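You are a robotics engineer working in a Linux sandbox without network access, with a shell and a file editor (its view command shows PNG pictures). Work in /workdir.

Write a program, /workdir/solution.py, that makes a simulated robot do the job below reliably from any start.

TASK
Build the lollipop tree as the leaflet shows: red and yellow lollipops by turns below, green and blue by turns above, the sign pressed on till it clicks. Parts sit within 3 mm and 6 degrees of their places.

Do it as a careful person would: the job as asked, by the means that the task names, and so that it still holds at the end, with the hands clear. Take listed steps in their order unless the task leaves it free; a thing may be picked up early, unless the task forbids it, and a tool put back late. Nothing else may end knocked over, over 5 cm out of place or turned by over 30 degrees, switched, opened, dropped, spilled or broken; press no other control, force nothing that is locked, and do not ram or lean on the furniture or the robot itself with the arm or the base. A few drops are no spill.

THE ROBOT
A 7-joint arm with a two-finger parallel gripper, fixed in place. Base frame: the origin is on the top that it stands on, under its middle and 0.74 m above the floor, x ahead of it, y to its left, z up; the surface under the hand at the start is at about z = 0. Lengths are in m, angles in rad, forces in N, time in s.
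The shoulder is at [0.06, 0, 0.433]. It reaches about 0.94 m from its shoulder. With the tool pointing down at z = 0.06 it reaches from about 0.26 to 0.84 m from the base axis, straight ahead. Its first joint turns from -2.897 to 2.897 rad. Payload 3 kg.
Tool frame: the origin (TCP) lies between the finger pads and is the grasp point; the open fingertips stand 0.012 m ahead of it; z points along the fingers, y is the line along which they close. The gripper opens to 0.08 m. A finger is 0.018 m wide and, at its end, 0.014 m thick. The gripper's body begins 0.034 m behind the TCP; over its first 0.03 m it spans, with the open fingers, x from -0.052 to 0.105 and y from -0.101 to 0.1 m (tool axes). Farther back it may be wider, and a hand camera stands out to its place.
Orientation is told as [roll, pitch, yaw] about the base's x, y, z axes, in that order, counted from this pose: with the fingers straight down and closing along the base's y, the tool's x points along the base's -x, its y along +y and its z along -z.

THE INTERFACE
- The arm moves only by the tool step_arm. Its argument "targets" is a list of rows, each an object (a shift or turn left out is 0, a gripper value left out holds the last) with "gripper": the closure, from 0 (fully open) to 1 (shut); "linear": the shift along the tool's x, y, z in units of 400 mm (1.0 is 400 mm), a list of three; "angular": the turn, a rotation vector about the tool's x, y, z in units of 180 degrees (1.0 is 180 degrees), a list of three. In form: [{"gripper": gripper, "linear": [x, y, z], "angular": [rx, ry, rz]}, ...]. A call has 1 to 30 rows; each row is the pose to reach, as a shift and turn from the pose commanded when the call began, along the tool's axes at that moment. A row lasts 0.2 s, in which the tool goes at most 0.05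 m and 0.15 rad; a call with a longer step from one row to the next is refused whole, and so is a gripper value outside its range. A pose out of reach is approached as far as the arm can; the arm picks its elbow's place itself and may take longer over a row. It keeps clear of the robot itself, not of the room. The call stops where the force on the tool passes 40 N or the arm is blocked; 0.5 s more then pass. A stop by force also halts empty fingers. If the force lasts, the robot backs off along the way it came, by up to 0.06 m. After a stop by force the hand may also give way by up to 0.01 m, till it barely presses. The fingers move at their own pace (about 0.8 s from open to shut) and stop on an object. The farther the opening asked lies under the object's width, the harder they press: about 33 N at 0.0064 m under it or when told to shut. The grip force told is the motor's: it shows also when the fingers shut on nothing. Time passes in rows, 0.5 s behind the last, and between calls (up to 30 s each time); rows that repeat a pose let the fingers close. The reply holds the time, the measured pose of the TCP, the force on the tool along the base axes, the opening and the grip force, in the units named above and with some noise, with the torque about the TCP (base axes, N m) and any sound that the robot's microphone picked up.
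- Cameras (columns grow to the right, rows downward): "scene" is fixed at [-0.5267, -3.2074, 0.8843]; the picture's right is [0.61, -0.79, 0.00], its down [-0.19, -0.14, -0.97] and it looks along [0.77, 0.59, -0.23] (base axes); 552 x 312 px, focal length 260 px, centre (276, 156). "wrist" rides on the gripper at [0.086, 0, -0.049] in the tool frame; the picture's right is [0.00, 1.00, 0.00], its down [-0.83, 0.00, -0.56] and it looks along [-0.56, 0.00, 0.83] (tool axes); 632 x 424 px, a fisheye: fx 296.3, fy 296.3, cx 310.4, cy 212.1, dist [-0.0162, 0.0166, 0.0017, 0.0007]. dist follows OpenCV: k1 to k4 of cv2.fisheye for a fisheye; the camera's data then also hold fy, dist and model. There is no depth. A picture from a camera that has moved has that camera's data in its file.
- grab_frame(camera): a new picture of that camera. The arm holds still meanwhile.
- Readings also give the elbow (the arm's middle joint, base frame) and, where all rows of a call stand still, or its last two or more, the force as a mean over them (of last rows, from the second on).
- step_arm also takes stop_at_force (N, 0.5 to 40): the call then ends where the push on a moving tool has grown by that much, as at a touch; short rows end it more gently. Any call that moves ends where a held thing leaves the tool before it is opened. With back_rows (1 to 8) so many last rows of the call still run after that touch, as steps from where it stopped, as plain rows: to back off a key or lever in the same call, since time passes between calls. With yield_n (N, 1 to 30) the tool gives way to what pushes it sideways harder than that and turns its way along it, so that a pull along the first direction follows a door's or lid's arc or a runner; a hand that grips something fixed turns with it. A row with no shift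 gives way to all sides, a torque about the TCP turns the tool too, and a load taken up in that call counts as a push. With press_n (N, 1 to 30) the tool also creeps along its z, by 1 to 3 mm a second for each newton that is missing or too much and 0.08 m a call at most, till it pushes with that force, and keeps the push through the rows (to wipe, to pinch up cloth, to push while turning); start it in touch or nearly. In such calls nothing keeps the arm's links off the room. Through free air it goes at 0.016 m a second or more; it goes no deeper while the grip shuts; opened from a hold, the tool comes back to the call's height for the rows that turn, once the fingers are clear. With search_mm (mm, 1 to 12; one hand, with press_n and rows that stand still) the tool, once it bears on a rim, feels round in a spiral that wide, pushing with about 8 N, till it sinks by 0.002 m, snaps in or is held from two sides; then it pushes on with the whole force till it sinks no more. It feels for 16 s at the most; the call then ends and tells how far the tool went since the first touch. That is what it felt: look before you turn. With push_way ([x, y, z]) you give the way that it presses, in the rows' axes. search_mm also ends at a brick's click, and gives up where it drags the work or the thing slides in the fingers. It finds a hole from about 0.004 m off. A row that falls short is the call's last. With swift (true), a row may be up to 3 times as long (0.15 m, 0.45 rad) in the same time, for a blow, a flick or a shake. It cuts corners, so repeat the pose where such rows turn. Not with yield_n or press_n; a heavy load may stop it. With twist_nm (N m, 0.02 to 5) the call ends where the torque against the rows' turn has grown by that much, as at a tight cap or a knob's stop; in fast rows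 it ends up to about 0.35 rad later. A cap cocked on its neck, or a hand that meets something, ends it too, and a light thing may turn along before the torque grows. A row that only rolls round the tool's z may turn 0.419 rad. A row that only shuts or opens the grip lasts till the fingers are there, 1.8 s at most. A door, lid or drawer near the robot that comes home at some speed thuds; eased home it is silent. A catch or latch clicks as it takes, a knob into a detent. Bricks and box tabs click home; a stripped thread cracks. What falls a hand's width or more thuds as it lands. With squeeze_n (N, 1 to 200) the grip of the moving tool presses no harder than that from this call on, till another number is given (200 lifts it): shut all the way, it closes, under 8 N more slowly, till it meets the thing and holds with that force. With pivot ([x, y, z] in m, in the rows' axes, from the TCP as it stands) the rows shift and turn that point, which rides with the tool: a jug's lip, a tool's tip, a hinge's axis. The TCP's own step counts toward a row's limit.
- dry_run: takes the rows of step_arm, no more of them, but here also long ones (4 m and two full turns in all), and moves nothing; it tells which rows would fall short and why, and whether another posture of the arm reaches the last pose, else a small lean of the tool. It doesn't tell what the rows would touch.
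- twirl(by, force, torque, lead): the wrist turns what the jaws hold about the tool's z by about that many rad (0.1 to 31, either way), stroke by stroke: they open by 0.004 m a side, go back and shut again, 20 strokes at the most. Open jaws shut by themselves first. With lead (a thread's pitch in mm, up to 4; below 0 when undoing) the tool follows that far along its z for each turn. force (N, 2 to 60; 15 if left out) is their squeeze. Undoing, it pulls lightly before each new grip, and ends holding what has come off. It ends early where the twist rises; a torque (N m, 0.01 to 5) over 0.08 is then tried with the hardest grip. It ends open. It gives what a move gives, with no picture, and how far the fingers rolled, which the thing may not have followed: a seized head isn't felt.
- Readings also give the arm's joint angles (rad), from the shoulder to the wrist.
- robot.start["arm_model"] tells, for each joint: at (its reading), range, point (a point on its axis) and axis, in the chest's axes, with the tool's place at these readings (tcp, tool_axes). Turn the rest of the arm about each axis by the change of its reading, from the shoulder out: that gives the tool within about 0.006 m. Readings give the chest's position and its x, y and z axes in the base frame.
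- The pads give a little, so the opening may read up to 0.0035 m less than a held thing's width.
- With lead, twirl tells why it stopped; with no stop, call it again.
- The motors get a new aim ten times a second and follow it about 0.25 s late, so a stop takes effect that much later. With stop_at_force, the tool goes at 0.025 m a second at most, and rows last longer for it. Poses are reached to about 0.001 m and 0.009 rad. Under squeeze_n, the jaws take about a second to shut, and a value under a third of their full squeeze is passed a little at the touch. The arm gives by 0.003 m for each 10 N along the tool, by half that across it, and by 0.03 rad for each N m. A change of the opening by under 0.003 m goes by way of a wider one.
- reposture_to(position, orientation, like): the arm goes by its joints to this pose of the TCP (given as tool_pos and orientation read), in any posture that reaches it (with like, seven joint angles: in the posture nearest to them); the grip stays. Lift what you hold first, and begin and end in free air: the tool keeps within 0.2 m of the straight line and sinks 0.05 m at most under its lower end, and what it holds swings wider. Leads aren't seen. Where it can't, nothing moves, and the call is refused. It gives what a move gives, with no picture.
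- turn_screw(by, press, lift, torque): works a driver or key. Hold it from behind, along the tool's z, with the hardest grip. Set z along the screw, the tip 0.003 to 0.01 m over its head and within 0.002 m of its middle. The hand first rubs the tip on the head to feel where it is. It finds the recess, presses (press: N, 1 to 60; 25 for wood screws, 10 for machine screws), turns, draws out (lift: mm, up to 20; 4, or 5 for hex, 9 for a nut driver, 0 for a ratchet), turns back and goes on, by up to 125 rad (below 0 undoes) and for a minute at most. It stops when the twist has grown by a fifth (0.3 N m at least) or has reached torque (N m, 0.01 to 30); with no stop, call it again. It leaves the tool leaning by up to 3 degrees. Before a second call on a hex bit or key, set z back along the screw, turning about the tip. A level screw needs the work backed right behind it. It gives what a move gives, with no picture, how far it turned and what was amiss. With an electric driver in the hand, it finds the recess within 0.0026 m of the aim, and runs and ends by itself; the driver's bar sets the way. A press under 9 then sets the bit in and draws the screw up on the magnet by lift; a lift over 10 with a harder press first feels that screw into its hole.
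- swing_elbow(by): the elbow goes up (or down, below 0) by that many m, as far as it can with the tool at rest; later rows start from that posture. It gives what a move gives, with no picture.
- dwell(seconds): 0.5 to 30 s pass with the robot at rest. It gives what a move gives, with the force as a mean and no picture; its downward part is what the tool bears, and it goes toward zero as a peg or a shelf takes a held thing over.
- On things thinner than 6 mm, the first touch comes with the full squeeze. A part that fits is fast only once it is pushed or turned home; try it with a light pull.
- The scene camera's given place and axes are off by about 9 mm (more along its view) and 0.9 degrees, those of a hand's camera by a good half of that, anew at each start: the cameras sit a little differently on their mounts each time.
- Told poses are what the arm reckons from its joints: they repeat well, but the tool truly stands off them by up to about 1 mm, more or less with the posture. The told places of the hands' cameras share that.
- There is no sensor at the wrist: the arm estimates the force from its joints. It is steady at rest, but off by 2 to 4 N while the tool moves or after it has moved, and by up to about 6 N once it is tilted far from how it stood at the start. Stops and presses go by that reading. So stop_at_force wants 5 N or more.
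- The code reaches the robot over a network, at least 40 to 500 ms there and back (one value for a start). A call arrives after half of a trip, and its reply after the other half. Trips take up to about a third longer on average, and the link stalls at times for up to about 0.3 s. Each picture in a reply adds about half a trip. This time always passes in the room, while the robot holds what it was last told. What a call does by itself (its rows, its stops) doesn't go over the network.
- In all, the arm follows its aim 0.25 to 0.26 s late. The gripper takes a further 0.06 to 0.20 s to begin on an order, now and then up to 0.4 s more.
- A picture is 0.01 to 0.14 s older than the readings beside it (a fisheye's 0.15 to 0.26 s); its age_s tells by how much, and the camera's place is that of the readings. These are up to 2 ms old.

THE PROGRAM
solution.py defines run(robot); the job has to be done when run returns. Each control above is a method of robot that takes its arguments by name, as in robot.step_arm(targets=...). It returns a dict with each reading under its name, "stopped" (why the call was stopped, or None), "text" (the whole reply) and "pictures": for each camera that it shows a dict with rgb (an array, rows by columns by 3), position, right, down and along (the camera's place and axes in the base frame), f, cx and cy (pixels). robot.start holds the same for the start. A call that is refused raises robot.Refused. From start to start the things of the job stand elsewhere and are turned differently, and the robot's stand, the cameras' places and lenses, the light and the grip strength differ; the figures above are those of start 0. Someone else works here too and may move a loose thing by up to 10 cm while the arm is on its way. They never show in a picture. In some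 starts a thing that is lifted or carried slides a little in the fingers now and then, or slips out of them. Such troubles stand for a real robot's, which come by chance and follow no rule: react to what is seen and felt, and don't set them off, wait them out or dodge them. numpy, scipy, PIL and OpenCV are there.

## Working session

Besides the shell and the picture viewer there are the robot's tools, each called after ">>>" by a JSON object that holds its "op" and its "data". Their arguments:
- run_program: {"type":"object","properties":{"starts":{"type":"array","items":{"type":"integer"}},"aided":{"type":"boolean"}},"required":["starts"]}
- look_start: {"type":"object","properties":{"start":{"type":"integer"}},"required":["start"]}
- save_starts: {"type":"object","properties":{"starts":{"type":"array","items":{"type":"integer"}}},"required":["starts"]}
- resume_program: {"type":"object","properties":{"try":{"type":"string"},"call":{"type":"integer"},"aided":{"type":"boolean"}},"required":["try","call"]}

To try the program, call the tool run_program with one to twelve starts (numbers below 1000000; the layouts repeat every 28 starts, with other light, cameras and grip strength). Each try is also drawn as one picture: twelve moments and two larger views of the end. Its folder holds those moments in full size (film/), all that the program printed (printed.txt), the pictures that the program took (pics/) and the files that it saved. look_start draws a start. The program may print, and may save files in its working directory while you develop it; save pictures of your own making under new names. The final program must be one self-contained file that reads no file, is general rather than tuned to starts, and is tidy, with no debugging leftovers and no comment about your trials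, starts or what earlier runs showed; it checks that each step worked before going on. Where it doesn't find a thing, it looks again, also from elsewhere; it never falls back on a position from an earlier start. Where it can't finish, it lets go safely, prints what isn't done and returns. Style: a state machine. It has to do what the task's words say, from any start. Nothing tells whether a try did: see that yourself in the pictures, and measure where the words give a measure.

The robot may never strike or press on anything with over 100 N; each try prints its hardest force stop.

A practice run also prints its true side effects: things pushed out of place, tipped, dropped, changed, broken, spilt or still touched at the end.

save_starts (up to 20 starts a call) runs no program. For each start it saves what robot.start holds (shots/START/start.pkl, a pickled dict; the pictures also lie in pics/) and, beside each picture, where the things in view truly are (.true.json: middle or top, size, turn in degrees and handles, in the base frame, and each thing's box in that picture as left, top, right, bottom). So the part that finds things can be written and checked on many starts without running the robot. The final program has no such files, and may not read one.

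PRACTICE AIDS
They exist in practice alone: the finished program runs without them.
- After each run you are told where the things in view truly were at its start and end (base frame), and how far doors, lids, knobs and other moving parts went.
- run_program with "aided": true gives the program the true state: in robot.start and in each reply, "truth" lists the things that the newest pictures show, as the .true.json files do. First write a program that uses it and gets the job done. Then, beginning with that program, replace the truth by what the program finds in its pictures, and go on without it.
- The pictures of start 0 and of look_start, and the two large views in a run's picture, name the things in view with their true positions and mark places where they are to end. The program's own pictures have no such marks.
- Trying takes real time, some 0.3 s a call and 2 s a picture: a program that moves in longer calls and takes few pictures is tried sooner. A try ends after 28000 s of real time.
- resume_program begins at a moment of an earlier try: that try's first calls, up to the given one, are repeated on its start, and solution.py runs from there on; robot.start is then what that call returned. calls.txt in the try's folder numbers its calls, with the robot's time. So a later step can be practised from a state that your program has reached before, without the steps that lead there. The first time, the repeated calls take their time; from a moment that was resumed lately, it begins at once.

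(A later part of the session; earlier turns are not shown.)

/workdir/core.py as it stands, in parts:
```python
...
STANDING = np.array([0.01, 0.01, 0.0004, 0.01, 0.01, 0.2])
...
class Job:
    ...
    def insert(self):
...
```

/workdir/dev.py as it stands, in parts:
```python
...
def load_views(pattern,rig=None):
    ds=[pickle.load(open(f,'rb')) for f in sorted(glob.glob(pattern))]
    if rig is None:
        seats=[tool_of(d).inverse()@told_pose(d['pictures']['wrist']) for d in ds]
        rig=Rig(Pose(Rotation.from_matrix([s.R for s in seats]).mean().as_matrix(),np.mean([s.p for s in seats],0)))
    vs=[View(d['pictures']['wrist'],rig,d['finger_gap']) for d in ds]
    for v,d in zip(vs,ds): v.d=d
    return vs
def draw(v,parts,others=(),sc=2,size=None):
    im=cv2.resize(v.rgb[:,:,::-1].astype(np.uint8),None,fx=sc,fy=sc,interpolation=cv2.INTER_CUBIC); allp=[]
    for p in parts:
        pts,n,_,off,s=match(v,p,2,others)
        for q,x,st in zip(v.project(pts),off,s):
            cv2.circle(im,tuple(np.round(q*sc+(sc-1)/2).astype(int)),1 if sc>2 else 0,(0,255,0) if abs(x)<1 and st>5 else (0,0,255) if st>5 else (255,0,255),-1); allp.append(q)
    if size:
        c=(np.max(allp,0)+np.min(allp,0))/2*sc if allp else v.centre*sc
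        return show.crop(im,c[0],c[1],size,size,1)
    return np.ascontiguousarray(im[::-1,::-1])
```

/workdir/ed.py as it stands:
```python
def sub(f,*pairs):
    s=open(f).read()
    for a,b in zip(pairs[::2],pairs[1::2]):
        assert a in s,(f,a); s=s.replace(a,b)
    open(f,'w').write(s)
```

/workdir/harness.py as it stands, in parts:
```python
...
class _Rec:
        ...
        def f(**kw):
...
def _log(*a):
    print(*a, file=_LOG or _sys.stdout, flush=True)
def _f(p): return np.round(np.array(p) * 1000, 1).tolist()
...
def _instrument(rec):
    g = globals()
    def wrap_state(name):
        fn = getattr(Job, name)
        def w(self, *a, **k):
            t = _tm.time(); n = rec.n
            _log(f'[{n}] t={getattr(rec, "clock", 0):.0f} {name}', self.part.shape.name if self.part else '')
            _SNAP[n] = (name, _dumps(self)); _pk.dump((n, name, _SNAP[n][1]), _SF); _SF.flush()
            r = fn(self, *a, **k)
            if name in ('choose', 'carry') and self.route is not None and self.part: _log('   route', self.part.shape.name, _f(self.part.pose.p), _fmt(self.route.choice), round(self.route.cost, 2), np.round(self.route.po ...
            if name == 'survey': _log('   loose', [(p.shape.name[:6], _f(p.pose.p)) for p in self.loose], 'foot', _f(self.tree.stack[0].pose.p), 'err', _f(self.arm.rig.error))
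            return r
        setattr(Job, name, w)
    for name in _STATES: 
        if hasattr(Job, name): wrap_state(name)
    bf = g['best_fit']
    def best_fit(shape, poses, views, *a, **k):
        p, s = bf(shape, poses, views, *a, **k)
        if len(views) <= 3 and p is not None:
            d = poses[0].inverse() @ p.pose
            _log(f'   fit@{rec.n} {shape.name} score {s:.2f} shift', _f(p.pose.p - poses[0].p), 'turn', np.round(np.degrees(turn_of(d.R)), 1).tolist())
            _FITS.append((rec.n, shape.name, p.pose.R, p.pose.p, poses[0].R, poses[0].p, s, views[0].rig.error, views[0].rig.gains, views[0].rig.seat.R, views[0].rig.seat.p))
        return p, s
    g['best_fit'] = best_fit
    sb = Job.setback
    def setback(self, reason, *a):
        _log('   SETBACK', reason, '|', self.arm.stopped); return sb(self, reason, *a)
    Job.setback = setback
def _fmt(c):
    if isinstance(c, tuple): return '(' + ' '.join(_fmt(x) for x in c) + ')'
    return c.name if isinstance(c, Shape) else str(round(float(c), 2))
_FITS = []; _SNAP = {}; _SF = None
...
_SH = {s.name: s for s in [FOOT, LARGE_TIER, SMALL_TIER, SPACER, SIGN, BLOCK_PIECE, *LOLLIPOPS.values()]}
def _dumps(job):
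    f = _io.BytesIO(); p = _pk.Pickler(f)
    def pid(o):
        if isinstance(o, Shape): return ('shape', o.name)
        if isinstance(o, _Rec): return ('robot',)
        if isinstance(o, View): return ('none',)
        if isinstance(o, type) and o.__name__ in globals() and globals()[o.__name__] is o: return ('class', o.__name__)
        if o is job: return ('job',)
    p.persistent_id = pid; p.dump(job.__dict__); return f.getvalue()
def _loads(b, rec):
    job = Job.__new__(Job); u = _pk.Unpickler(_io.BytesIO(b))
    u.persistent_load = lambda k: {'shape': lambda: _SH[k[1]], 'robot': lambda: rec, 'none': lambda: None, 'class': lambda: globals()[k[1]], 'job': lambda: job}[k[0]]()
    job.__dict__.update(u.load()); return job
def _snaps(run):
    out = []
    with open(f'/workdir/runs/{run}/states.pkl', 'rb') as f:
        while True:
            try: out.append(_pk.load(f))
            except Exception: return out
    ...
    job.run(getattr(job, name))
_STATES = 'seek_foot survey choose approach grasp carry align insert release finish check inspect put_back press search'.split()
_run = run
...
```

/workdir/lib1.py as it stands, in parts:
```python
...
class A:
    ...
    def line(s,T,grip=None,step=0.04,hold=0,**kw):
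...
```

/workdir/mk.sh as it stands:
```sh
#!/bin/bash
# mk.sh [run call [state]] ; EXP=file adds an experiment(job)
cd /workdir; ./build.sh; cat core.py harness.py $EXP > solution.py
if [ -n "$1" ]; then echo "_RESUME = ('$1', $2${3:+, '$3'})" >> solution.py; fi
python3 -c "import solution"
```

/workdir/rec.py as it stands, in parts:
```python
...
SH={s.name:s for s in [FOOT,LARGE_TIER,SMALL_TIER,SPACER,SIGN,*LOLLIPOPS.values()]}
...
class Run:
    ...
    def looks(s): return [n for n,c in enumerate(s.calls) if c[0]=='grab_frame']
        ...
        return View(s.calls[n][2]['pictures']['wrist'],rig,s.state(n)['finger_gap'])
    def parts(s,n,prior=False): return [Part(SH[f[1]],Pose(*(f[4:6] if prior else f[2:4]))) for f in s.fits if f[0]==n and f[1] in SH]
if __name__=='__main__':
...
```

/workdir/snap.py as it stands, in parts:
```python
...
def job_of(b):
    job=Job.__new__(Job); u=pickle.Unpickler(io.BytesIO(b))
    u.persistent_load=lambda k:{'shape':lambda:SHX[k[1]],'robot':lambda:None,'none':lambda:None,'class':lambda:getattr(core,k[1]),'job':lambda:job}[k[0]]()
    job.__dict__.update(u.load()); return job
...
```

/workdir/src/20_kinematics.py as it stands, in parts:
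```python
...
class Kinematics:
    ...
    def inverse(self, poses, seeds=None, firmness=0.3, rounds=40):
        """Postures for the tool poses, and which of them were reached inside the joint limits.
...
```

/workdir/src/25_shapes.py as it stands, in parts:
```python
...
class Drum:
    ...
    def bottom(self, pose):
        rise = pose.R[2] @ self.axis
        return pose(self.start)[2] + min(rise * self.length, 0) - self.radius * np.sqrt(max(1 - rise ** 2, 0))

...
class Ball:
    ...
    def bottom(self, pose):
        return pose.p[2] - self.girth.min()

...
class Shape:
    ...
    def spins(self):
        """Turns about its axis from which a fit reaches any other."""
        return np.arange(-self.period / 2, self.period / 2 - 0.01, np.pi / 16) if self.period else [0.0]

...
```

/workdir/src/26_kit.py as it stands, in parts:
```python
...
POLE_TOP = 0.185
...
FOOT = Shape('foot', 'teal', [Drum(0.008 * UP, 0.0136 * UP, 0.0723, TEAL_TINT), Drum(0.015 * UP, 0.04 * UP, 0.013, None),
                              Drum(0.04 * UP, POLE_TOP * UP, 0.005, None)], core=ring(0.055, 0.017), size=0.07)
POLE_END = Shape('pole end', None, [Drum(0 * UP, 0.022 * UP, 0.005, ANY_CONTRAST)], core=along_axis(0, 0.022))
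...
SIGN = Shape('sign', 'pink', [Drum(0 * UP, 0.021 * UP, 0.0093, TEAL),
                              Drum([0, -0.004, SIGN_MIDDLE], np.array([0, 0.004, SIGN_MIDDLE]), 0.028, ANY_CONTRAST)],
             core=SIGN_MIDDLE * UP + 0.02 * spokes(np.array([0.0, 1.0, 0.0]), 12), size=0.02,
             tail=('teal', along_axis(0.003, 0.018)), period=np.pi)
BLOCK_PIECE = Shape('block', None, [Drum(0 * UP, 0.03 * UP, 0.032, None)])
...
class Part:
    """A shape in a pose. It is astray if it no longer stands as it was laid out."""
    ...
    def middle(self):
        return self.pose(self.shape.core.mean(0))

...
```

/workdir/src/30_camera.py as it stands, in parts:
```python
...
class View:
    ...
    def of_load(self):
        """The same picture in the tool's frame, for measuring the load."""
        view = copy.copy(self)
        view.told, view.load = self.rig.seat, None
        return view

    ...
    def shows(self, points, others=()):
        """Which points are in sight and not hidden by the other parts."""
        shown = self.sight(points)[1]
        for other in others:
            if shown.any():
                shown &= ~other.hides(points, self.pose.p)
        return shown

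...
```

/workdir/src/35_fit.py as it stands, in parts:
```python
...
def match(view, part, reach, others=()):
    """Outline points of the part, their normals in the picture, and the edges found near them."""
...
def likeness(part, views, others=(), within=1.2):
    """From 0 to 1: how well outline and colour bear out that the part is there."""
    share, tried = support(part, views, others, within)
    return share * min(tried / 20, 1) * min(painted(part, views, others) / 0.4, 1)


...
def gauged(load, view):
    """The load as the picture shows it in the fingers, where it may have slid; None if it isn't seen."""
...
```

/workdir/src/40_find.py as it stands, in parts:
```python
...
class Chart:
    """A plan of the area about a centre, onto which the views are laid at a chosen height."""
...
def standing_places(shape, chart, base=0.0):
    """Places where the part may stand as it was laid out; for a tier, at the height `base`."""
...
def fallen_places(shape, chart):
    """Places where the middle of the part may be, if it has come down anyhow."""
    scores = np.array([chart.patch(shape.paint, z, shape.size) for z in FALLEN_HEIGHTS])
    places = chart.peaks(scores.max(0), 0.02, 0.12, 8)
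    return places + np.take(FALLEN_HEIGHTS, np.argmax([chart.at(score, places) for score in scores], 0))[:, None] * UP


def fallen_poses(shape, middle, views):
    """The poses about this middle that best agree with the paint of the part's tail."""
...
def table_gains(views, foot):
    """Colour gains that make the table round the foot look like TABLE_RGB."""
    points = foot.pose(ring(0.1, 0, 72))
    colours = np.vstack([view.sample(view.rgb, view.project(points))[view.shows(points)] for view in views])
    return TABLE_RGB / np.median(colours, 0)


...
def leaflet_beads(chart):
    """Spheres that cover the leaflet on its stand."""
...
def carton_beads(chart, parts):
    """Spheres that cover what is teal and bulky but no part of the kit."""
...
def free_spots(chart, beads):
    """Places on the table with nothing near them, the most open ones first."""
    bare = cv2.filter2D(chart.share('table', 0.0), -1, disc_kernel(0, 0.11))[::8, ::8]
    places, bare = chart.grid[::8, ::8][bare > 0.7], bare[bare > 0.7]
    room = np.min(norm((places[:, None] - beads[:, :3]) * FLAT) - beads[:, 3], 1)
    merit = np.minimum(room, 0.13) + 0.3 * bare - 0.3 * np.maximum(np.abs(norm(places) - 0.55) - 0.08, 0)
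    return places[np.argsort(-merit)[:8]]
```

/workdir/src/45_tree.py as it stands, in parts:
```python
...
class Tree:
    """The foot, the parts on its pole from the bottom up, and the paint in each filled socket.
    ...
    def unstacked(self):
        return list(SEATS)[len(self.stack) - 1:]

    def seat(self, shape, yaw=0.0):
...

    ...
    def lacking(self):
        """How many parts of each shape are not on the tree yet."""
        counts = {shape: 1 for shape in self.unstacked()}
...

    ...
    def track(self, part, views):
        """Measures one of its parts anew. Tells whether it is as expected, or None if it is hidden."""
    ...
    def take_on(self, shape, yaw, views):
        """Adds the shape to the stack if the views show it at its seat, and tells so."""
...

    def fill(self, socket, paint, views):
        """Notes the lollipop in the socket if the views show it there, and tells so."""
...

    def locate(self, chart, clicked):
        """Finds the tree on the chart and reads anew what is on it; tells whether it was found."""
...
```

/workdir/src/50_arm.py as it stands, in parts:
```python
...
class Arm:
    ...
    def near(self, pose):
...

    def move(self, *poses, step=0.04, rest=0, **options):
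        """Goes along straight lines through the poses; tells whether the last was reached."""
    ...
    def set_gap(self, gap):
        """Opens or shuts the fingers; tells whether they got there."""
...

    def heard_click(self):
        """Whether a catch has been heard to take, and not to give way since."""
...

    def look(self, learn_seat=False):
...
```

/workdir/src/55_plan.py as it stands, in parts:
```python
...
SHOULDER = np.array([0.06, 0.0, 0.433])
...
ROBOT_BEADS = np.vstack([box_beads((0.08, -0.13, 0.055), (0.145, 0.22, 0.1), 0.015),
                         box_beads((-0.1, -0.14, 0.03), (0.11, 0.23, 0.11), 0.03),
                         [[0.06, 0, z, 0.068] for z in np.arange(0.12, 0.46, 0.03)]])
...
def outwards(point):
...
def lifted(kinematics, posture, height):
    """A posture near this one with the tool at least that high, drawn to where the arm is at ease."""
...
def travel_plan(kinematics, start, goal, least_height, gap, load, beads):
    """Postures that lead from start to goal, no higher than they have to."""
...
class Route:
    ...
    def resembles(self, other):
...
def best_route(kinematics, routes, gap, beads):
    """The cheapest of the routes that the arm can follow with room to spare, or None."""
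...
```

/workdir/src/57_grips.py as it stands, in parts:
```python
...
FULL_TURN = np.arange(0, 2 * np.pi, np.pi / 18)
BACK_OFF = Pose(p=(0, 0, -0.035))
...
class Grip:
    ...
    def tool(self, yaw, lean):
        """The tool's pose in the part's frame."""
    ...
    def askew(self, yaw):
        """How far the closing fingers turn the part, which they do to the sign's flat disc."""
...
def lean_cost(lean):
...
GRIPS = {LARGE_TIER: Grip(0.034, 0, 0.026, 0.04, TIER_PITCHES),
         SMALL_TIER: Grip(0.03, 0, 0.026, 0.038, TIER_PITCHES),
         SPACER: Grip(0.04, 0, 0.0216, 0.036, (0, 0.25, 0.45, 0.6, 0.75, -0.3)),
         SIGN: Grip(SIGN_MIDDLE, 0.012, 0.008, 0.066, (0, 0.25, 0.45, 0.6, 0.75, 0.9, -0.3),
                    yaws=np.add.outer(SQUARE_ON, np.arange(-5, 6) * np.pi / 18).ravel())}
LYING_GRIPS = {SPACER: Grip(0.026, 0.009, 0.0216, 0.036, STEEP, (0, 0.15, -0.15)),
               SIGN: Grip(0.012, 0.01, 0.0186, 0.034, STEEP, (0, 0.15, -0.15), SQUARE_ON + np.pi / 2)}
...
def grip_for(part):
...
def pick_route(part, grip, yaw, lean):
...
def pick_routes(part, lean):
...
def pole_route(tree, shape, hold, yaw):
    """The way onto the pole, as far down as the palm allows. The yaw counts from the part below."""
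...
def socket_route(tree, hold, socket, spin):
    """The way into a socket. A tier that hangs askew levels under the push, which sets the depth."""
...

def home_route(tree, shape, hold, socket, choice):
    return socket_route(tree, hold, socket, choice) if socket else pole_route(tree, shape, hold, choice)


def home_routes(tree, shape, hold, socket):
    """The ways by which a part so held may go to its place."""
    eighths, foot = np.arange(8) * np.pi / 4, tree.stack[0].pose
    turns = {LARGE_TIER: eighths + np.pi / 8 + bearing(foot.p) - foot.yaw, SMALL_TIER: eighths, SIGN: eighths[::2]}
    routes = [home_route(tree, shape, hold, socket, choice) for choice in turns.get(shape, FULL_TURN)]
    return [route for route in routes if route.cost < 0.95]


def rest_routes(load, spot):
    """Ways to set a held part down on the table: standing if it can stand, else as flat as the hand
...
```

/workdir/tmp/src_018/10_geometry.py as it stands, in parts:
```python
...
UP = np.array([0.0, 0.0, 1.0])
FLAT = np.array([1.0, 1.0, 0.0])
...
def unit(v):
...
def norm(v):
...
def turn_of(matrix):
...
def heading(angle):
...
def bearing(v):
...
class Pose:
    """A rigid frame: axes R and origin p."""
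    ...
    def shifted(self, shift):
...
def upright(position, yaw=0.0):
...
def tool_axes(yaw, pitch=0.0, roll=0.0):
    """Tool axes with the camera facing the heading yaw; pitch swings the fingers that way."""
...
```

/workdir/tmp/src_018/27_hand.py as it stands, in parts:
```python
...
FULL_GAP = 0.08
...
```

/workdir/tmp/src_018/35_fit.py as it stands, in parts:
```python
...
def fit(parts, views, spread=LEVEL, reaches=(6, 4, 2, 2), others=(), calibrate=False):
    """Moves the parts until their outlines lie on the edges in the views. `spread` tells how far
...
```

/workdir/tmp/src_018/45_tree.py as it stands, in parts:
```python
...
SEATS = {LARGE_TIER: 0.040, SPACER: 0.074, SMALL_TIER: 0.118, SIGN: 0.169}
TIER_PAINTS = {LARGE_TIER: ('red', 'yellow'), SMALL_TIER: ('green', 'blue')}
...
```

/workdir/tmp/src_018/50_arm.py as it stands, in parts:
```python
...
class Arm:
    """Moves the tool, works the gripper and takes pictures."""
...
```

```bash
cd /workdir; cat > src/60_bench.py <<'E'
# ---------------------------------------------------------------- the bench

CHART_REACH = 0.75
TRAVEL_HEIGHT, HIGH_TRAVEL = 0.33, 0.42


def nearest_views(point, views, most=8):
    shown = [view for view in views if view.shows(point[None])[0]] or views
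    return sorted(shown, key=lambda view: norm(view.pose.p - point))[:most]


class Bench:
    """What stands on the table, as last seen, and the ways between these things."""

    def __init__(self, kinematics):
        self.kinematics, self.tree = kinematics, None
        self.loose, self.blocks, self.spots = [], [], []
        self.leaflet = self.carton = NO_BEADS
        self.failed_routes = []

    def parts(self, but=None):
        on_tree = self.tree.parts() if self.tree else []
        return [part for part in on_tree + self.loose + self.blocks if part is not but]

    def beads(self, pole=True):
        beads = np.vstack([ROBOT_BEADS, self.leaflet, self.carton] + [part.beads() for part in self.parts()])
        return beads if pole else beads[norm((beads[:, :3] - self.tree.guide.pose.p) * FLAT) > 0.002]

    # ---- seeing

    def calibrate(self, views, place):
        """Solves the camera's seat and colour from views of the foot and the tiers; tells whether
        the foot is truly at that place."""
        rig, parts = views[0].rig, [Part(FOOT, upright(place))]
        fit(parts, views, reaches=(12, 8, 5, 3), calibrate=True)
        rig.gains = table_gains(views, parts[0])
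        if likeness(parts[0], views, within=2.0) < 0.4:
            rig.error, rig.gains = np.zeros(6), None
            return False
        self.tree = Tree(parts[0])
        chart = Chart(views, place, CHART_REACH)
        for shape in TIER_PAINTS:
            parts += [part for score, part in self.standing(shape, chart)[:1] if score > 0.6]
            fit(parts, views, reaches=(4, 3, 2, 2), calibrate=True)
        return True

    def standing(self, shape, chart):
        """What may be parts of this shape that stand as they were laid out: (likeness, part), best first."""
        found = []
        for place in standing_places(shape, chart):
            others = self.tree.parts() + ([] if shape in SEATS else [Part(BLOCK_PIECE, upright(place * FLAT))])
            reaches = (8, 5, 3, 2) if shape in SEATS else (4, 3, 2, 2)
            part, score = best_fit(shape, [upright(place, yaw) for yaw in shape.spins()],
                                   nearest_views(place, chart.views), others, reaches=reaches, within=1.8)
            found += [(score, part)] if score > (0.5 if shape in SEATS else 0.25) else []
        return sorted(found, key=lambda entry: -entry[0])

    def fallen(self, shape, chart):
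        """Like standing, for parts that have come down anyhow or have stuck on the pole."""
        places = fallen_places(shape, chart)
        trials = [fallen_poses(shape, place, nearest_views(place, chart.views)) for place in places]
        if shape in self.tree.unstacked()[:1]:
            trials.append([upright(self.tree.seat(shape).p * FLAT + z * UP, yaw) for yaw in shape.spins()
                           for z in np.arange(POLE_TOP - 0.004, SEATS[shape], -0.012)])
        found = []
        for poses in filter(None, trials):
            part, score = best_fit(shape, poses, nearest_views(poses[0].p, chart.views), self.tree.parts(), ANYHOW,
                                   within=1.5)
            found += [(score, Part(shape, part.pose, astray=True))] if score > 0.45 else []
        return found

    def plausible(self, part):
        """Whether the part is neither one that is known already nor one that has often been tried in vain."""
        tried = sum(norm(route.contact.p - part.middle()) < 0.035 for route in self.failed_routes)
        return tried < 4 and all(norm(other.middle() - part.middle()) > 0.02
                                 for other in self.parts() if other.shape.paint == part.shape.paint)

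    def take_stock(self, views, load, clicked):
        """Reads the whole table from the views; tells whether the tree was found."""
        chart = Chart(views, self.tree.guide.pose.p, CHART_REACH)
        if not self.tree.locate(chart, clicked):
            return False
        self.loose = []
        for shape, count in self.tree.lacking().items():
            count -= bool(load and load.shape is shape)
            found = self.standing(shape, chart)
            if sum(score > 0.5 for score, _ in found) < count:
                found += self.fallen(shape, chart)
            for _, part in sorted(found, key=lambda entry: -entry[0]):
                if count and self.plausible(part):
                    self.loose.append(part)
                    count -= 1
        places = [part.pose.p * FLAT for part in self.loose if part.shape not in SEATS and not part.astray]
        self.blocks = [block for block in self.blocks if all(norm(block.pose.p - place) > 0.01 for place in places)]
        self.blocks += [Part(BLOCK_PIECE, upright(place)) for place in places]
        self.leaflet = max(leaflet_beads(chart), self.leaflet, key=len)
        self.carton = carton_beads(chart, self.parts())
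        self.spots = free_spots(chart, self.beads())
        return True

    # ---- planning

    def travel(self, start, goal, gap, load):
        """A load is carried low, so that it would not fall far."""
        height = HIGH_TRAVEL if load and not len(self.leaflet) else 0.15 if load else TRAVEL_HEIGHT
        return travel_plan(self.kinematics, start, goal, height, gap, load, self.beads())

    def best(self, routes, gap, beads):
        for route in routes:
            route.cost += sum(route.resembles(failed) for failed in self.failed_routes)
        return best_route(self.kinematics, routes, gap, beads)

    def way_home(self, load, grip, socket):
        return self.best(home_routes(self.tree, load, socket), grip.opening, self.beads(pole=bool(socket)))

    def way_down(self, load, grip):
        routes = (self.best(rest_routes(load, spot), grip.opening, self.beads()) for spot in self.spots)
        return min(filter(None, routes), key=lambda route: route.cost, default=None)

    def way_to_take(self, parts, socket, onward=True):
        """Of parts that are alike, the one that is best taken and the route to it. With onward, it is
        taken in such a way that it can go on to its place."""
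        best, least, beads = None, np.inf, self.beads()
        for lean in grip_for(parts[0]).leans if parts else ():
            grip, cost = grip_for(parts[0]), lean_cost(lean)
            if onward and cost + 0.2 < least:
                home = self.way_home(Part(parts[0].shape, grip.tool(0.0, lean).inverse()), grip, socket)
                cost += home.cost if home else np.inf
            for part in parts:
                route = cost + 0.2 < least and self.best(pick_routes(part, lean), grip.opening, beads)
                if route and cost + route.cost < least:
                    best, least = (part, route, socket), cost + route.cost
        return best

    def plans(self):
        """Ways to go on: (part, route to it, socket) or None. Parts that are astray come first, while
        the choice of sockets is widest, be it only to lay them down better."""
        wanted = self.tree.wanted()
        astray = [part for part in self.loose if part.astray and part.shape in dict(wanted)]
        for part in astray:
            yield from (self.way_to_take([part], socket) for shape, socket in wanted if shape is part.shape)
        for part in astray:
            yield self.way_to_take([part], None, onward=False)
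        for shape, socket in wanted:
            yield self.way_to_take([part for part in self.loose if part.shape is shape and not part.astray], socket)
E
cat > src/70_job.py <<'E'
# ---------------------------------------------------------------- the job

TOUCH, BUMP = 6.0, 12.0
MOST_SETBACKS = 14
AIMS = 0.0013 * np.array([(0, 0, 0), (0, 0, 0), (1, 0, 0), (-1, 0, 0), (0, 1, 0), (0, -1, 0), (2, 0, 0), (-2, 0, 0)])
SIDES = (-1.55, 0.0, 1.55, 3.1)


def high_outlooks(place, sides=SIDES):
    yaws = bearing(outwards(place)) + np.array(sides)
    return [Pose(tool_axes(yaw, -0.3), place * FLAT - 0.08 * heading(yaw) + 0.41 * UP) for yaw in yaws]


def low_outlooks(place, height, sides=SIDES):
    yaws = bearing(outwards(place)) + np.array(sides[::-1])
    return [Pose(tool_axes(yaw), place * FLAT - 0.02 * heading(yaw) + height * UP) for yaw in yaws]


def within_reach(place):
    return SHOULDER * FLAT + unit(outwards(place)) * np.clip(norm(outwards(place)), 0.3, 0.68)


def table_outlooks(middle):
    """Outlooks over all that the arm can reach, beginning at the bearing `middle`."""
    return [Pose(tool_axes(angle, -0.2), distance * heading(angle) + 0.42 * UP)
            for angle in middle + np.array([0, 0.55, 1.1, -0.55, -1.1]) for distance in (0.4, 0.62)]


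class Setback(Exception):
    """A step has not worked. The place, if there is one, has to be looked at again."""

    def __init__(self, reason, place=None):
        super().__init__(reason)
        self.place = place


def require(condition, reason, place=None):
    if not condition:
        raise Setback(reason, place)


class Job:
    """The state machine: each state is a method that returns the next one. A setback in any of
    them leads to `recover`."""

    def __init__(self, robot):
        self.arm = Arm(robot)
        self.bench = Bench(self.arm.kinematics)
        self.views, self.rounds, self.doubtful, self.way_back = [], [], [], []
        self.part = self.grip = self.socket = self.pick = self.route = None
        self.setbacks, self.misses, self.pole_seen = 0, 0, False

    def run(self, state):
        while state:
            try:
                state = state()
            except Setback as setback:
                print(setback)
                self.doubtful += [] if setback.place is None else [setback.place]
                state = self.recover

    # ---- moves that the states share

    def go(self, posture):
        arm = self.arm
        return arm.travel(self.bench.travel(arm.posture, posture, arm.gap, arm.load))

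    def advance(self, pose):
        """Goes on to the pose with care, and notes the way back."""
        self.way_back.insert(0, self.arm.pose)
        require(self.arm.move(pose, step=0.01, rest=1, stop_at_force=BUMP), 'The hand did not get through.')

    def views_from(self, poses):
        arm, views = self.arm, []
        poses = [pose.shifted(0.07 * UP * bool(arm.load)) for pose in poses]
        for pose, posture, reached in zip(poses, *arm.kinematics.inverse(poses)):
            if reached and self.go(posture):
                arm.move(pose)
                views.append(arm.look(learn_seat=not self.bench.tree))
        return views

    def holding(self):
        return self.arm.gap > self.grip.width / 2

    def push(self, beyond, force):
        """Goes in along the route, at most that far beyond its end, till the force is met. Tells how
        far short of the end it stopped."""
        arm, end = self.arm, self.route.contact
        way = unit(end.p - self.route.near.p)
        arm.move(end.shifted(beyond * way), step=0.002, stop_at_force=force)
        require(self.holding(), 'The part has left the fingers.')
        return (end.p - arm.pose.p) @ way

    def set_down(self):
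        """Lowers the load onto a free spot, or else where the hand is, and lets go of it."""
        arm = self.arm
        route = self.bench.way_down(arm.load, self.grip) or self.pick
        self.go(route.posture)
        height = Part(arm.load.shape, arm.pose @ arm.load.pose).bottom()
        top = arm.pose
        arm.move(top.shifted((0.012 - height) * UP), step=0.01, stop_at_force=BUMP)
        arm.move(arm.pose.shifted(-0.012 * UP * (not arm.stopped)), step=0.002, stop_at_force=TOUCH)
        arm.set_gap(self.grip.opening)
        arm.load = None
        self.doubtful.append(arm.pose.p)
        arm.move(arm.pose @ BACK_OFF, top, step=0.02)

    # ---- states: taking stock

    def seek_foot(self):
        """Looks over the table till the foot shows, and then at the foot from all sides."""
        views = [self.arm.look()]
        for pose in table_outlooks(bearing(self.arm.pose.p)):
            for guess in standing_places(FOOT, Chart(views, 0.4 * heading(0.0), 0.8))[:1]:
                self.views = self.views_from(high_outlooks(guess))
                views += self.views
                for place in standing_places(FOOT, Chart(self.views or views, guess, 0.25))[:1]:
                    self.views += self.views_from(low_outlooks(place, 0.27))
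                    if len(self.views) > 3 and self.bench.calibrate(self.views, place):
                        self.rounds = [table_outlooks(bearing(place))]
                        return self.take_stock
            views += self.views_from([pose])
        return self.finish

    def survey(self):
        """Starts afresh with views of the tree and of the places in doubt."""
        tree = self.bench.tree.guide.pose.p
        if not self.arm.load:
            self.arm.set_gap(FULL_GAP)
        places = [within_reach(place) for place in self.doubtful[-1:] if norm((place - tree) * FLAT) > 0.12]
        outlooks = [pose for place in places for pose in low_outlooks(place, TRAVEL_HEIGHT, SIDES[:3])]
        self.rounds = [outlooks + high_outlooks(tree) + low_outlooks(tree, TRAVEL_HEIGHT), table_outlooks(bearing(tree))]
        self.views, self.doubtful = [self.arm.look()], []
        return self.search

    def search(self):
        """Adds the next round of views, as long as there is one."""
        if not self.rounds:
            return self.finish
        self.views += self.views_from(self.rounds.pop(0))
        return self.take_stock

    def take_stock(self):
        if not self.bench.take_stock(self.views, self.arm.load, self.arm.heard_click()):
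            return self.search
        return self.regauge if self.arm.load else self.choose

    def choose(self):
        """Picks the next part. Without one, the table is looked over before the job is ended."""
        plan = next(filter(None, self.bench.plans()), None)
        if plan:
            self.part, self.route, self.socket = plan
            self.grip, self.views = self.route.choice[0], []
            return self.approach
        if not self.views:
            return self.survey
        return self.search if self.bench.tree.wanted() else self.finish

    # ---- states: taking a part

    def approach(self):
        """Brings the open fingers round the part, and finds it anew at each stage."""
        arm, part, views = self.arm, self.part, []
        others = self.bench.parts(but=part)
        require(self.go(self.route.posture) and arm.set_gap(self.grip.opening), 'The way to the part was barred.')
        for stage in ('hover', 'near', 'contact'):
            self.advance(getattr(self.route, stage))
            views.append(arm.look())
            found, _ = best_fit(part.shape, [part.pose], views, others, ANYHOW if part.astray else STANDING)
            require(likeness(found, views[-1:], others, within=3.0) > 0.35,
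                    f'The {part.shape.name} is not where it was.', part.middle())
            part.pose = found.pose
            self.route = pick_route(part, *self.route.choice)
        return self.grasp

    def grasp(self):
        arm, part, route, grip = self.arm, self.part, self.route, self.grip
        arm.set_gap(0.0)
        if abs(arm.gap - grip.width) > 0.004:
            arm.set_gap(grip.opening)
            raise Setback(f'The grip on the {part.shape.name} missed.', part.middle())
        turned = upright((0, 0, 0), grip.askew(route.choice[1]))
        arm.load = Part(part.shape, arm.pose.inverse() @ part.pose @ turned)
        self.bench.loose.remove(part)
        self.pick, self.misses = route, 0
        lifted_off = arm.move(route.off, step=0.01, stop_at_force=BUMP)
        arm.move(route.hover, rest=1)
        route.posture, self.way_back = arm.posture, []
        require(lifted_off and self.holding(), f'The {part.shape.name} was not lifted.')
        return self.gauge

    def gauge(self):
        """Measures how the part sits in the fingers, here where the background is plain."""
        found = gauged(self.arm.load, self.arm.look())
        require(found, f'The {self.part.shape.name} is not seen in the fingers.')
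        self.arm.load = found
        return self.carry

    def regauge(self):
        self.views = []
        require(self.go(self.pick.posture) and self.arm.move(self.pick.hover, rest=1), 'The way back was cut short.')
        return self.gauge

    def carry(self):
        load = self.arm.load
        sockets = [socket for shape, socket in self.bench.tree.wanted() if shape is load.shape]
        for self.socket in sorted(sockets, key=lambda socket: socket != self.socket):
            route = self.bench.way_home(load, self.grip, self.socket)
            if route:
                self.route = route
                require(self.go(route.posture), 'The way to the tree was cut short.')
                return self.align
        return self.lay_down

    def lay_down(self):
        """Sets down a part that can't go to its place as it is held, to take it up anew."""
        self.set_down()
        self.setbacks += 1
        return self.survey if self.setbacks < MOST_SETBACKS else self.finish

    # ---- states: putting a part on

    def align(self):
        """Brings the part just before its place, finding the tree anew at each stage."""
        arm, tree, load = self.arm, self.bench.tree, self.arm.load
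        guide = tree.part(self.socket[0]) if self.socket else tree.guide
        aimed = Part(load.shape, load.pose.shifted(AIMS[self.misses % len(AIMS)]))
        for stage in ('hover', 'near', 'near', 'near'):
            self.advance(getattr(self.route, stage))
            view = arm.look()
            found = self.holding() and gauged(load, view)
            slid = not found or norm(found.middle() - load.middle()) > 0.003 or found.pose.axis @ load.pose.axis < 0.997
            require(not slid or self.holding() and self.setbacks > 6, f'The {load.shape.name} has slid in the fingers.')
            self.pole_seen = tree.track(guide, [view])
            require(self.pole_seen is not False, 'The tree is not where it was.', guide.pose.p)
            self.route = home_route(tree, aimed, self.socket, self.route.choice)
            if norm((arm.pose @ load.pose).p - (self.route.near @ load.pose).p) < 0.0008:
                break
        self.misses += 1
        self.advance(self.route.near)
        return self.plant if self.socket else self.press_on if load.shape is SIGN else self.thread

    def thread(self):
        """Slides a tier or the spacer down the pole. Where the load hid the tree, the pole has to come through."""
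        arm, name = self.arm, self.arm.load.shape.name
        self.way_back.insert(0, arm.pose)
        require(self.push(0.0, TOUCH) < 0.02, f'The {name} did not go onto the pole.')
        if not self.pole_seen:
            top = arm.load.pose @ Pose(p=arm.load.shape.holes[0].centre + 0.002 * UP)
            share, _ = support(Part(POLE_END, top), [arm.look().of_load()], within=3.0)
            require(share > 0.5, f'The pole does not come through the {name}.', arm.pose.p)
        return self.release

    def press_on(self):
        """Presses the sign on till it clicks."""
        self.way_back.insert(0, self.arm.pose)
        for force in (TOUCH, 2 * TOUCH, 3 * TOUCH):
            if self.push(0.006, force) > 0.01 or self.arm.heard_click():
                break
        require(self.arm.heard_click(), 'The sign has not clicked.')
        return self.release

    def plant(self):
        """Pushes the stick to the bottom of its socket, and by it turns the tier into line."""
        arm, tree = self.arm, self.bench.tree
        self.way_back.insert(0, arm.pose)
        require(abs(self.push(0.007, TOUCH)) < 0.003, 'The stick did not meet the bottom of its socket.')
        tier = tree.part(self.socket[0])
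        tree.track(tier, [arm.look()])
        twist = np.clip(tree.twist(self.socket), -0.2, 0.2)
        if abs(twist) > 0.04:
            pole, eased = upright(tier.pose.p), arm.pose.shifted(0.002 * (arm.pose @ arm.load.pose).axis)
            turns = [pole @ upright((0, 0, 0), angle) @ pole.inverse() for angle in np.linspace(0, twist, 5)]
            if arm.move(*[motion @ eased for motion in turns], stop_at_force=BUMP):
                tier.pose = turns[-1] @ tier.pose
        return self.release

    def release(self):
        arm = self.arm
        hover = arm.pose @ self.route.contact.inverse() @ self.route.hover
        self.part.pose = arm.pose @ arm.load.pose
        require(arm.set_gap(self.grip.opening), 'The fingers did not open.')
        arm.load, self.way_back = None, [hover]
        require(arm.move(arm.pose @ BACK_OFF, hover, step=0.02, rest=1), 'The hand did not come clear.')
        self.way_back = []
        return self.check

    def check(self):
        """Makes sure that the part has stayed in its place."""
        tree, shape, views = self.bench.tree, self.part.shape, [self.arm.look()]
        if self.socket:
            placed = tree.track(tree.part(self.socket[0]), views) is not False and tree.fill(self.socket, shape.paint, views)
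        else:
            placed = (shape is not SIGN or self.arm.heard_click()) and tree.take_on(shape, self.part.pose.yaw, views)
        require(placed, f'The {shape.name} is not seen in its place.', self.part.pose.p)
        self.setbacks = 0
        return self.choose

    # ---- states: trouble and the end

    def recover(self):
        """Goes back the way that the hand came, and decides what has to be seen again."""
        arm = self.arm
        self.setbacks += 1
        self.bench.failed_routes.append(self.route)
        if arm.load and not self.holding():
            print(f'The {arm.load.shape.name} has slipped out of the fingers.')
            arm.load = None
            self.doubtful.append(arm.pose.p)
        arm.move(*self.way_back or [arm.pose.shifted(0.03 * UP)], step=0.01)
        self.way_back = []
        if self.setbacks >= MOST_SETBACKS:
            return self.finish
        if arm.load and self.setbacks % 9 == 0:
            return self.lay_down
        return self.survey if self.doubtful or not arm.load or self.setbacks % 3 == 0 else self.regauge

    def finish(self):
        arm, tree = self.arm, self.bench.tree
        if arm.load:
            self.set_down()
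        arm.travel([arm.posture, lifted(arm.kinematics, arm.posture, HIGH_TRAVEL)])
        if not tree:
            print('Not done: the foot of the tree was not found.')
        elif tree.lacking():
            print('Not on the tree: ' + ', '.join(f'{count} x {shape.name}' for shape, count in tree.lacking().items()))
        else:
            print('The tree is built.')


def run(robot):
    job = Job(robot)
    job.run(job.seek_foot)
E
python3 - <<'E'
import os; os.chdir('/workdir')
from ed import sub
sub('src/57_grips.py',
'''def home_route(tree, shape, hold, socket, choice):
    return socket_route(tree, hold, socket, choice) if socket else pole_route(tree, shape, hold, choice)


def home_routes(tree, shape, hold, socket):
''','''def home_route(tree, load, socket, choice):
    return socket_route(tree, load.pose, socket, choice) if socket else pole_route(tree, load.shape, load.pose, choice)


def home_routes(tree, load, socket):
''','home_route(tree, shape, hold, socket, choice) for choice in turns.get(shape, FULL_TURN)','home_route(tree, load, socket, choice) for choice in turns.get(load.shape, FULL_TURN)')
sub('harness.py',
"if name in ('choose', 'carry') and self.route is not None and self.part: _log('   route', self.part.shape.name, _f(self.part.pose.p), _fmt(self.route.choice), round(self.route.cost, 2), np.round(self.route.postures[-1], 2) if self.route.postures is not None else '', f'{_tm.time() - t:.1f}s')",
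"if name in ('choose', 'carry') and r.__name__ in ('approach', 'align'): _log('   route', self.part.shape.name, _f(self.part.pose.p), _fmt(self.socket), _fmt(self.route.choice), round(self.route.cost, 2), np.round(self.route.posture, 2), f'{_tm.time() - t:.1f}s')",
"if name == 'survey': _log('   loose', [(p.shape.name[:6], _f(p.pose.p)) for p in self.loose], 'foot', _f(self.tree.stack[0].pose.p), 'err', _f(self.arm.rig.error))",
"if name == 'take_stock': b = self.bench; _log('   loose', [(p.shape.name[:6] + '!' * p.astray, _f(p.pose.p)) for p in b.loose], 'foot', _f(b.tree.stack[0].pose.p), 'err', _f(self.arm.rig.error), 'stack', [round(np.degrees(p.pose.yaw)) for p in b.tree.stack], 'filled', len(b.tree.filled), 'leaflet', len(b.leaflet), 'spots', len(b.spots), f'{_tm.time() - t:.1f}s')",
"            r = fn(self, *a, **k)\n",
"            try: r = fn(self, *a, **k)\n            except Setback as e: _log('   SETBACK', e, '|', (self.arm.stopped or '')[:70]); raise\n",
"        setattr(Job, name, w)","        w.__name__ = name; setattr(Job, name, w)",
"""    sb = Job.setback
    def setback(self, reason, *a):
        _log('   SETBACK', reason, '|', self.arm.stopped); return sb(self, reason, *a)
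    Job.setback = setback
""","""    def after(owner, name, show):
        fn = getattr(owner, name) if owner else g[name]
        def w(*a, **k):
            r = fn(*a, **k); _log('   ' + name, show(r, *a)); return r
        setattr(owner, name, w) if owner else g.__setitem__(name, w)
    after(Job, 'push', lambda r, *a: round(r * 1000, 1))
    after(Tree, 'twist', lambda r, *a: round(np.degrees(r), 1))
    after(Bench, 'travel', lambda r, *a: [round(p.p[2], 2) for p in a[0].kinematics.poses(np.array(r))])
    sp = g['support']
    def support(part, *a, **k):
        r = sp(part, *a, **k)
        if part.shape is POLE_END: _log('   pole', r)
        return r
    g['support'] = support
""",
"    return c.name if isinstance(c, Shape) else str(round(float(c), 2))","    return c.name if isinstance(c, Shape) else '' if c is None or isinstance(c, Grip) else str(round(float(c), 2))",
"        if isinstance(o, _Rec): return ('robot',)","        if isinstance(o, Grip): return ('grip', _GR.index(o))\n        if isinstance(o, _Rec): return ('robot',)",
"def _dumps(job):","_GR = list(GRIPS.values()) + list(LYING_GRIPS.values())\ndef _dumps(job):",
"'robot': lambda: rec,","'robot': lambda: rec, 'grip': lambda: _GR[k[1]],",
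"_STATES = 'seek_foot survey choose approach grasp carry align insert release finish check inspect put_back press search'.split()",
"_STATES = 'seek_foot survey search take_stock choose approach grasp gauge regauge carry lay_down align thread press_on plant release check recover finish'.split()",
"""        if len(views) <= 3 and p is not None:
            d = poses[0].inverse() @ p.pose
            _log(f'   fit@{rec.n} {shape.name} score {s:.2f} shift', _f(p.pose.p - poses[0].p), 'turn', np.round(np.degrees(turn_of(d.R)), 1).tolist())
            _FITS.append((rec.n, shape.name, p.pose.R, p.pose.p, poses[0].R, poses[0].p, s,""",
"""        if len(views) <= 3:
            d = poses[0].inverse() @ p.pose; held = views[0].told is views[0].rig.seat
            _log(f'   fit@{rec.n} {"held " * held}{shape.name} x{len(poses)} score {s:.2f} shift', _f(p.pose.p - poses[0].p), 'turn', np.round(np.degrees(turn_of(d.R)), 1).tolist())
        if True:
            _FITS.append((rec.n, shape.name + '*' * (views[0].told is views[0].rig.seat), p.pose.R, p.pose.p, poses[0].R, poses[0].p, s,""")
sub('rec.py',"return [Part(SH[f[1]],Pose(*(f[4:6] if prior else f[2:4]))) for f in s.fits if f[0]==n and f[1] in SH]",
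"return [Part(SH[f[1].rstrip('*')],(s.view(n).tool if f[1][-1]=='*' else Pose())@Pose(*(f[4:6] if prior else f[2:4]))) for f in s.fits if f[0]==n and f[1].rstrip('*') in SH]")
sub('snap.py',"'robot':lambda:None,","'robot':lambda:None,'grip':lambda:(list(GRIPS.values())+list(LYING_GRIPS.values()))[k[1]],")
sub('dev.py',"match(v,p,2,others)","match(v,p,2,[o for o in others if o is not p])")
E
./mk.sh; cat > t_stock.py <<'E'
from rec import *
import types,time,core
def stock(vs,start):
    arm=Arm(types.SimpleNamespace(start=start)); b=Bench(arm.kinematics); rig=vs[0].rig; rig.error=np.zeros(6); rig.gains=None
    t=time.time()
    guess=standing_places(FOOT,Chart(vs,np.array([0.4,0,0]),0.8))[0]
    ok=b.calibrate(vs,guess); t1=time.time()-t
    st=b.standing; log=[]
    def standing(shape,chart):
        r=st(shape,chart); log.append(shape.name[:3]+':'+' '.join(f'{s:.2f}' for s,_ in r)); return r
    b.standing=standing
    fl=b.fallen
    def fallen(shape,chart):
        r=fl(shape,chart); log.append('FALLEN:'+' '.join(f'{s:.2f}' for s,_ in r)); return r
    b.fallen=fallen
    ok2=b.take_stock(vs,None,False)
    print(ok,ok2,f'{likeness(b.tree.stack[0],vs,within=2.0):.2f}',len(b.loose),len(b.leaflet),len(b.carton),len(b.spots),f'{t1:.0f}s {time.time()-t:.0f}s',*log)
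    return b
if __name__=='__main__':
  for a in sys.argv[1:]:
    if a.startswith('r'):
        R=Run(a[1:]); s=int(R.dir.split('start')[1])%28; looks=R.looks()[1:9]; vs=[R.view(n) for n in looks]
        for v in vs: v.rig=vs[0].rig
        st=R.calls[0][2]
    else:
        s=int(a); vs=load_views(f'data/s{s}/v*.pkl'); st=pickle.load(open(f'data/s{s}/start.pkl','rb'))
    print(s,end=' '); b=stock(vs,st)
    pickle.dump(dict(start=dict(st),foot=b.tree.stack[0].pose,loose=[(p.shape.name,p.pose) for p in b.loose],blocks=[p.pose for p in b.blocks],leaflet=b.leaflet,carton=b.carton,spots=b.spots),open(f'worlds/{s}.pk','wb'))
E
(OMP_NUM_THREADS=1 python3 t_stock.py r018s0 r018s1 r018s6 r018s15 r017s2 & OMP_NUM_THREADS=1 python3 t_stock.py 3 10 11 18 21 27 > tmp/o2; wait; cat tmp/o2)
```

```text
0 True True 1.00 16 330 162 8 6s 20s lar:0.97 spa:0.97 0.56 0.53 sma:0.96 sig:0.89 red:0.88 0.85 0.83 0.76 yel:0.97 0.94 0.90 0.52 gre:0.82 0.74 blu:0.88 0.87
1 True True 1.00 16 330 254 8 5s 20s lar:0.97 spa:0.98 0.68 0.60 sma:0.97 sig:0.89 red:0.83 0.83 0.82 0.81 yel:1.00 0.95 0.87 0.79 gre:0.82 0.75 blu:0.91 0.91
6 True True 1.00 16 330 152 8 5s 18s lar:0.97 spa:0.98 0.56 0.53 sma:0.98 sig:0.81 red:0.92 0.92 0.87 0.83 yel:1.00 0.99 0.87 0.64 gre:0.77 0.69 blu:0.99 0.88
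15 True True 1.00 16 330 252 8 4s 17s lar:0.97 spa:0.99 0.53 0.52 sma:0.97 sig:0.73 red:0.90 0.89 0.81 0.73 yel:0.97 0.94 0.84 0.71 gre:0.87 0.73 blu:0.89 0.88
2 True True 1.00 16 330 314 8 6s 20s lar:0.98 spa:0.99 0.61 sma:0.99 sig:0.89 red:0.92 0.84 0.82 0.77 yel:1.00 0.99 0.80 0.79 gre:0.92 0.77 blu:0.93 0.85
3 True True 1.00 16 330 258 8 5s 18s lar:0.98 spa:1.00 0.52 sma:0.97 sig:0.99 0.54 red:0.94 0.93 0.80 0.67 yel:0.96 0.89 0.85 0.79 gre:0.89 0.86 blu:0.99 0.81
10 True True 1.00 16 330 218 8 5s 19s lar:0.98 spa:0.98 0.63 0.55 0.53 0.53 sma:0.99 sig:0.86 red:0.91 0.90 0.85 0.79 yel:0.98 0.98 0.89 0.83 gre:0.80 0.75 blu:0.97 0.87
11 True True 1.00 16 330 150 8 5s 19s lar:0.96 spa:1.00 0.57 sma:0.97 sig:0.81 red:0.90 0.84 0.75 0.74 yel:0.99 0.92 0.85 0.80 gre:0.86 0.78 blu:0.86 0.86
18 True True 1.00 16 330 214 8 5s 18s lar:0.98 spa:1.00 0.70 0.59 0.55 0.51 sma:0.97 sig:0.90 red:0.90 0.86 0.86 0.81 0.29 yel:0.97 0.94 0.78 0.64 gre:0.91 0.80 blu:0.88 0.85
21 True True 1.00 16 330 206 8 6s 20s lar:0.98 spa:0.99 0.61 0.58 0.57 sma:0.96 sig:0.73 red:0.90 0.87 0.79 0.78 yel:0.99 0.94 0.79 0.74 gre:0.90 0.78 blu:0.91 0.82
27 True True 1.00 16 330 28 8 5s 19s lar:0.97 spa:0.98 0.60 sma:0.97 sig:0.92 red:0.87 0.81 0.81 0.79 yel:1.00 0.97 0.89 0.76 gre:0.85 0.79 blu:0.90 0.88
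```

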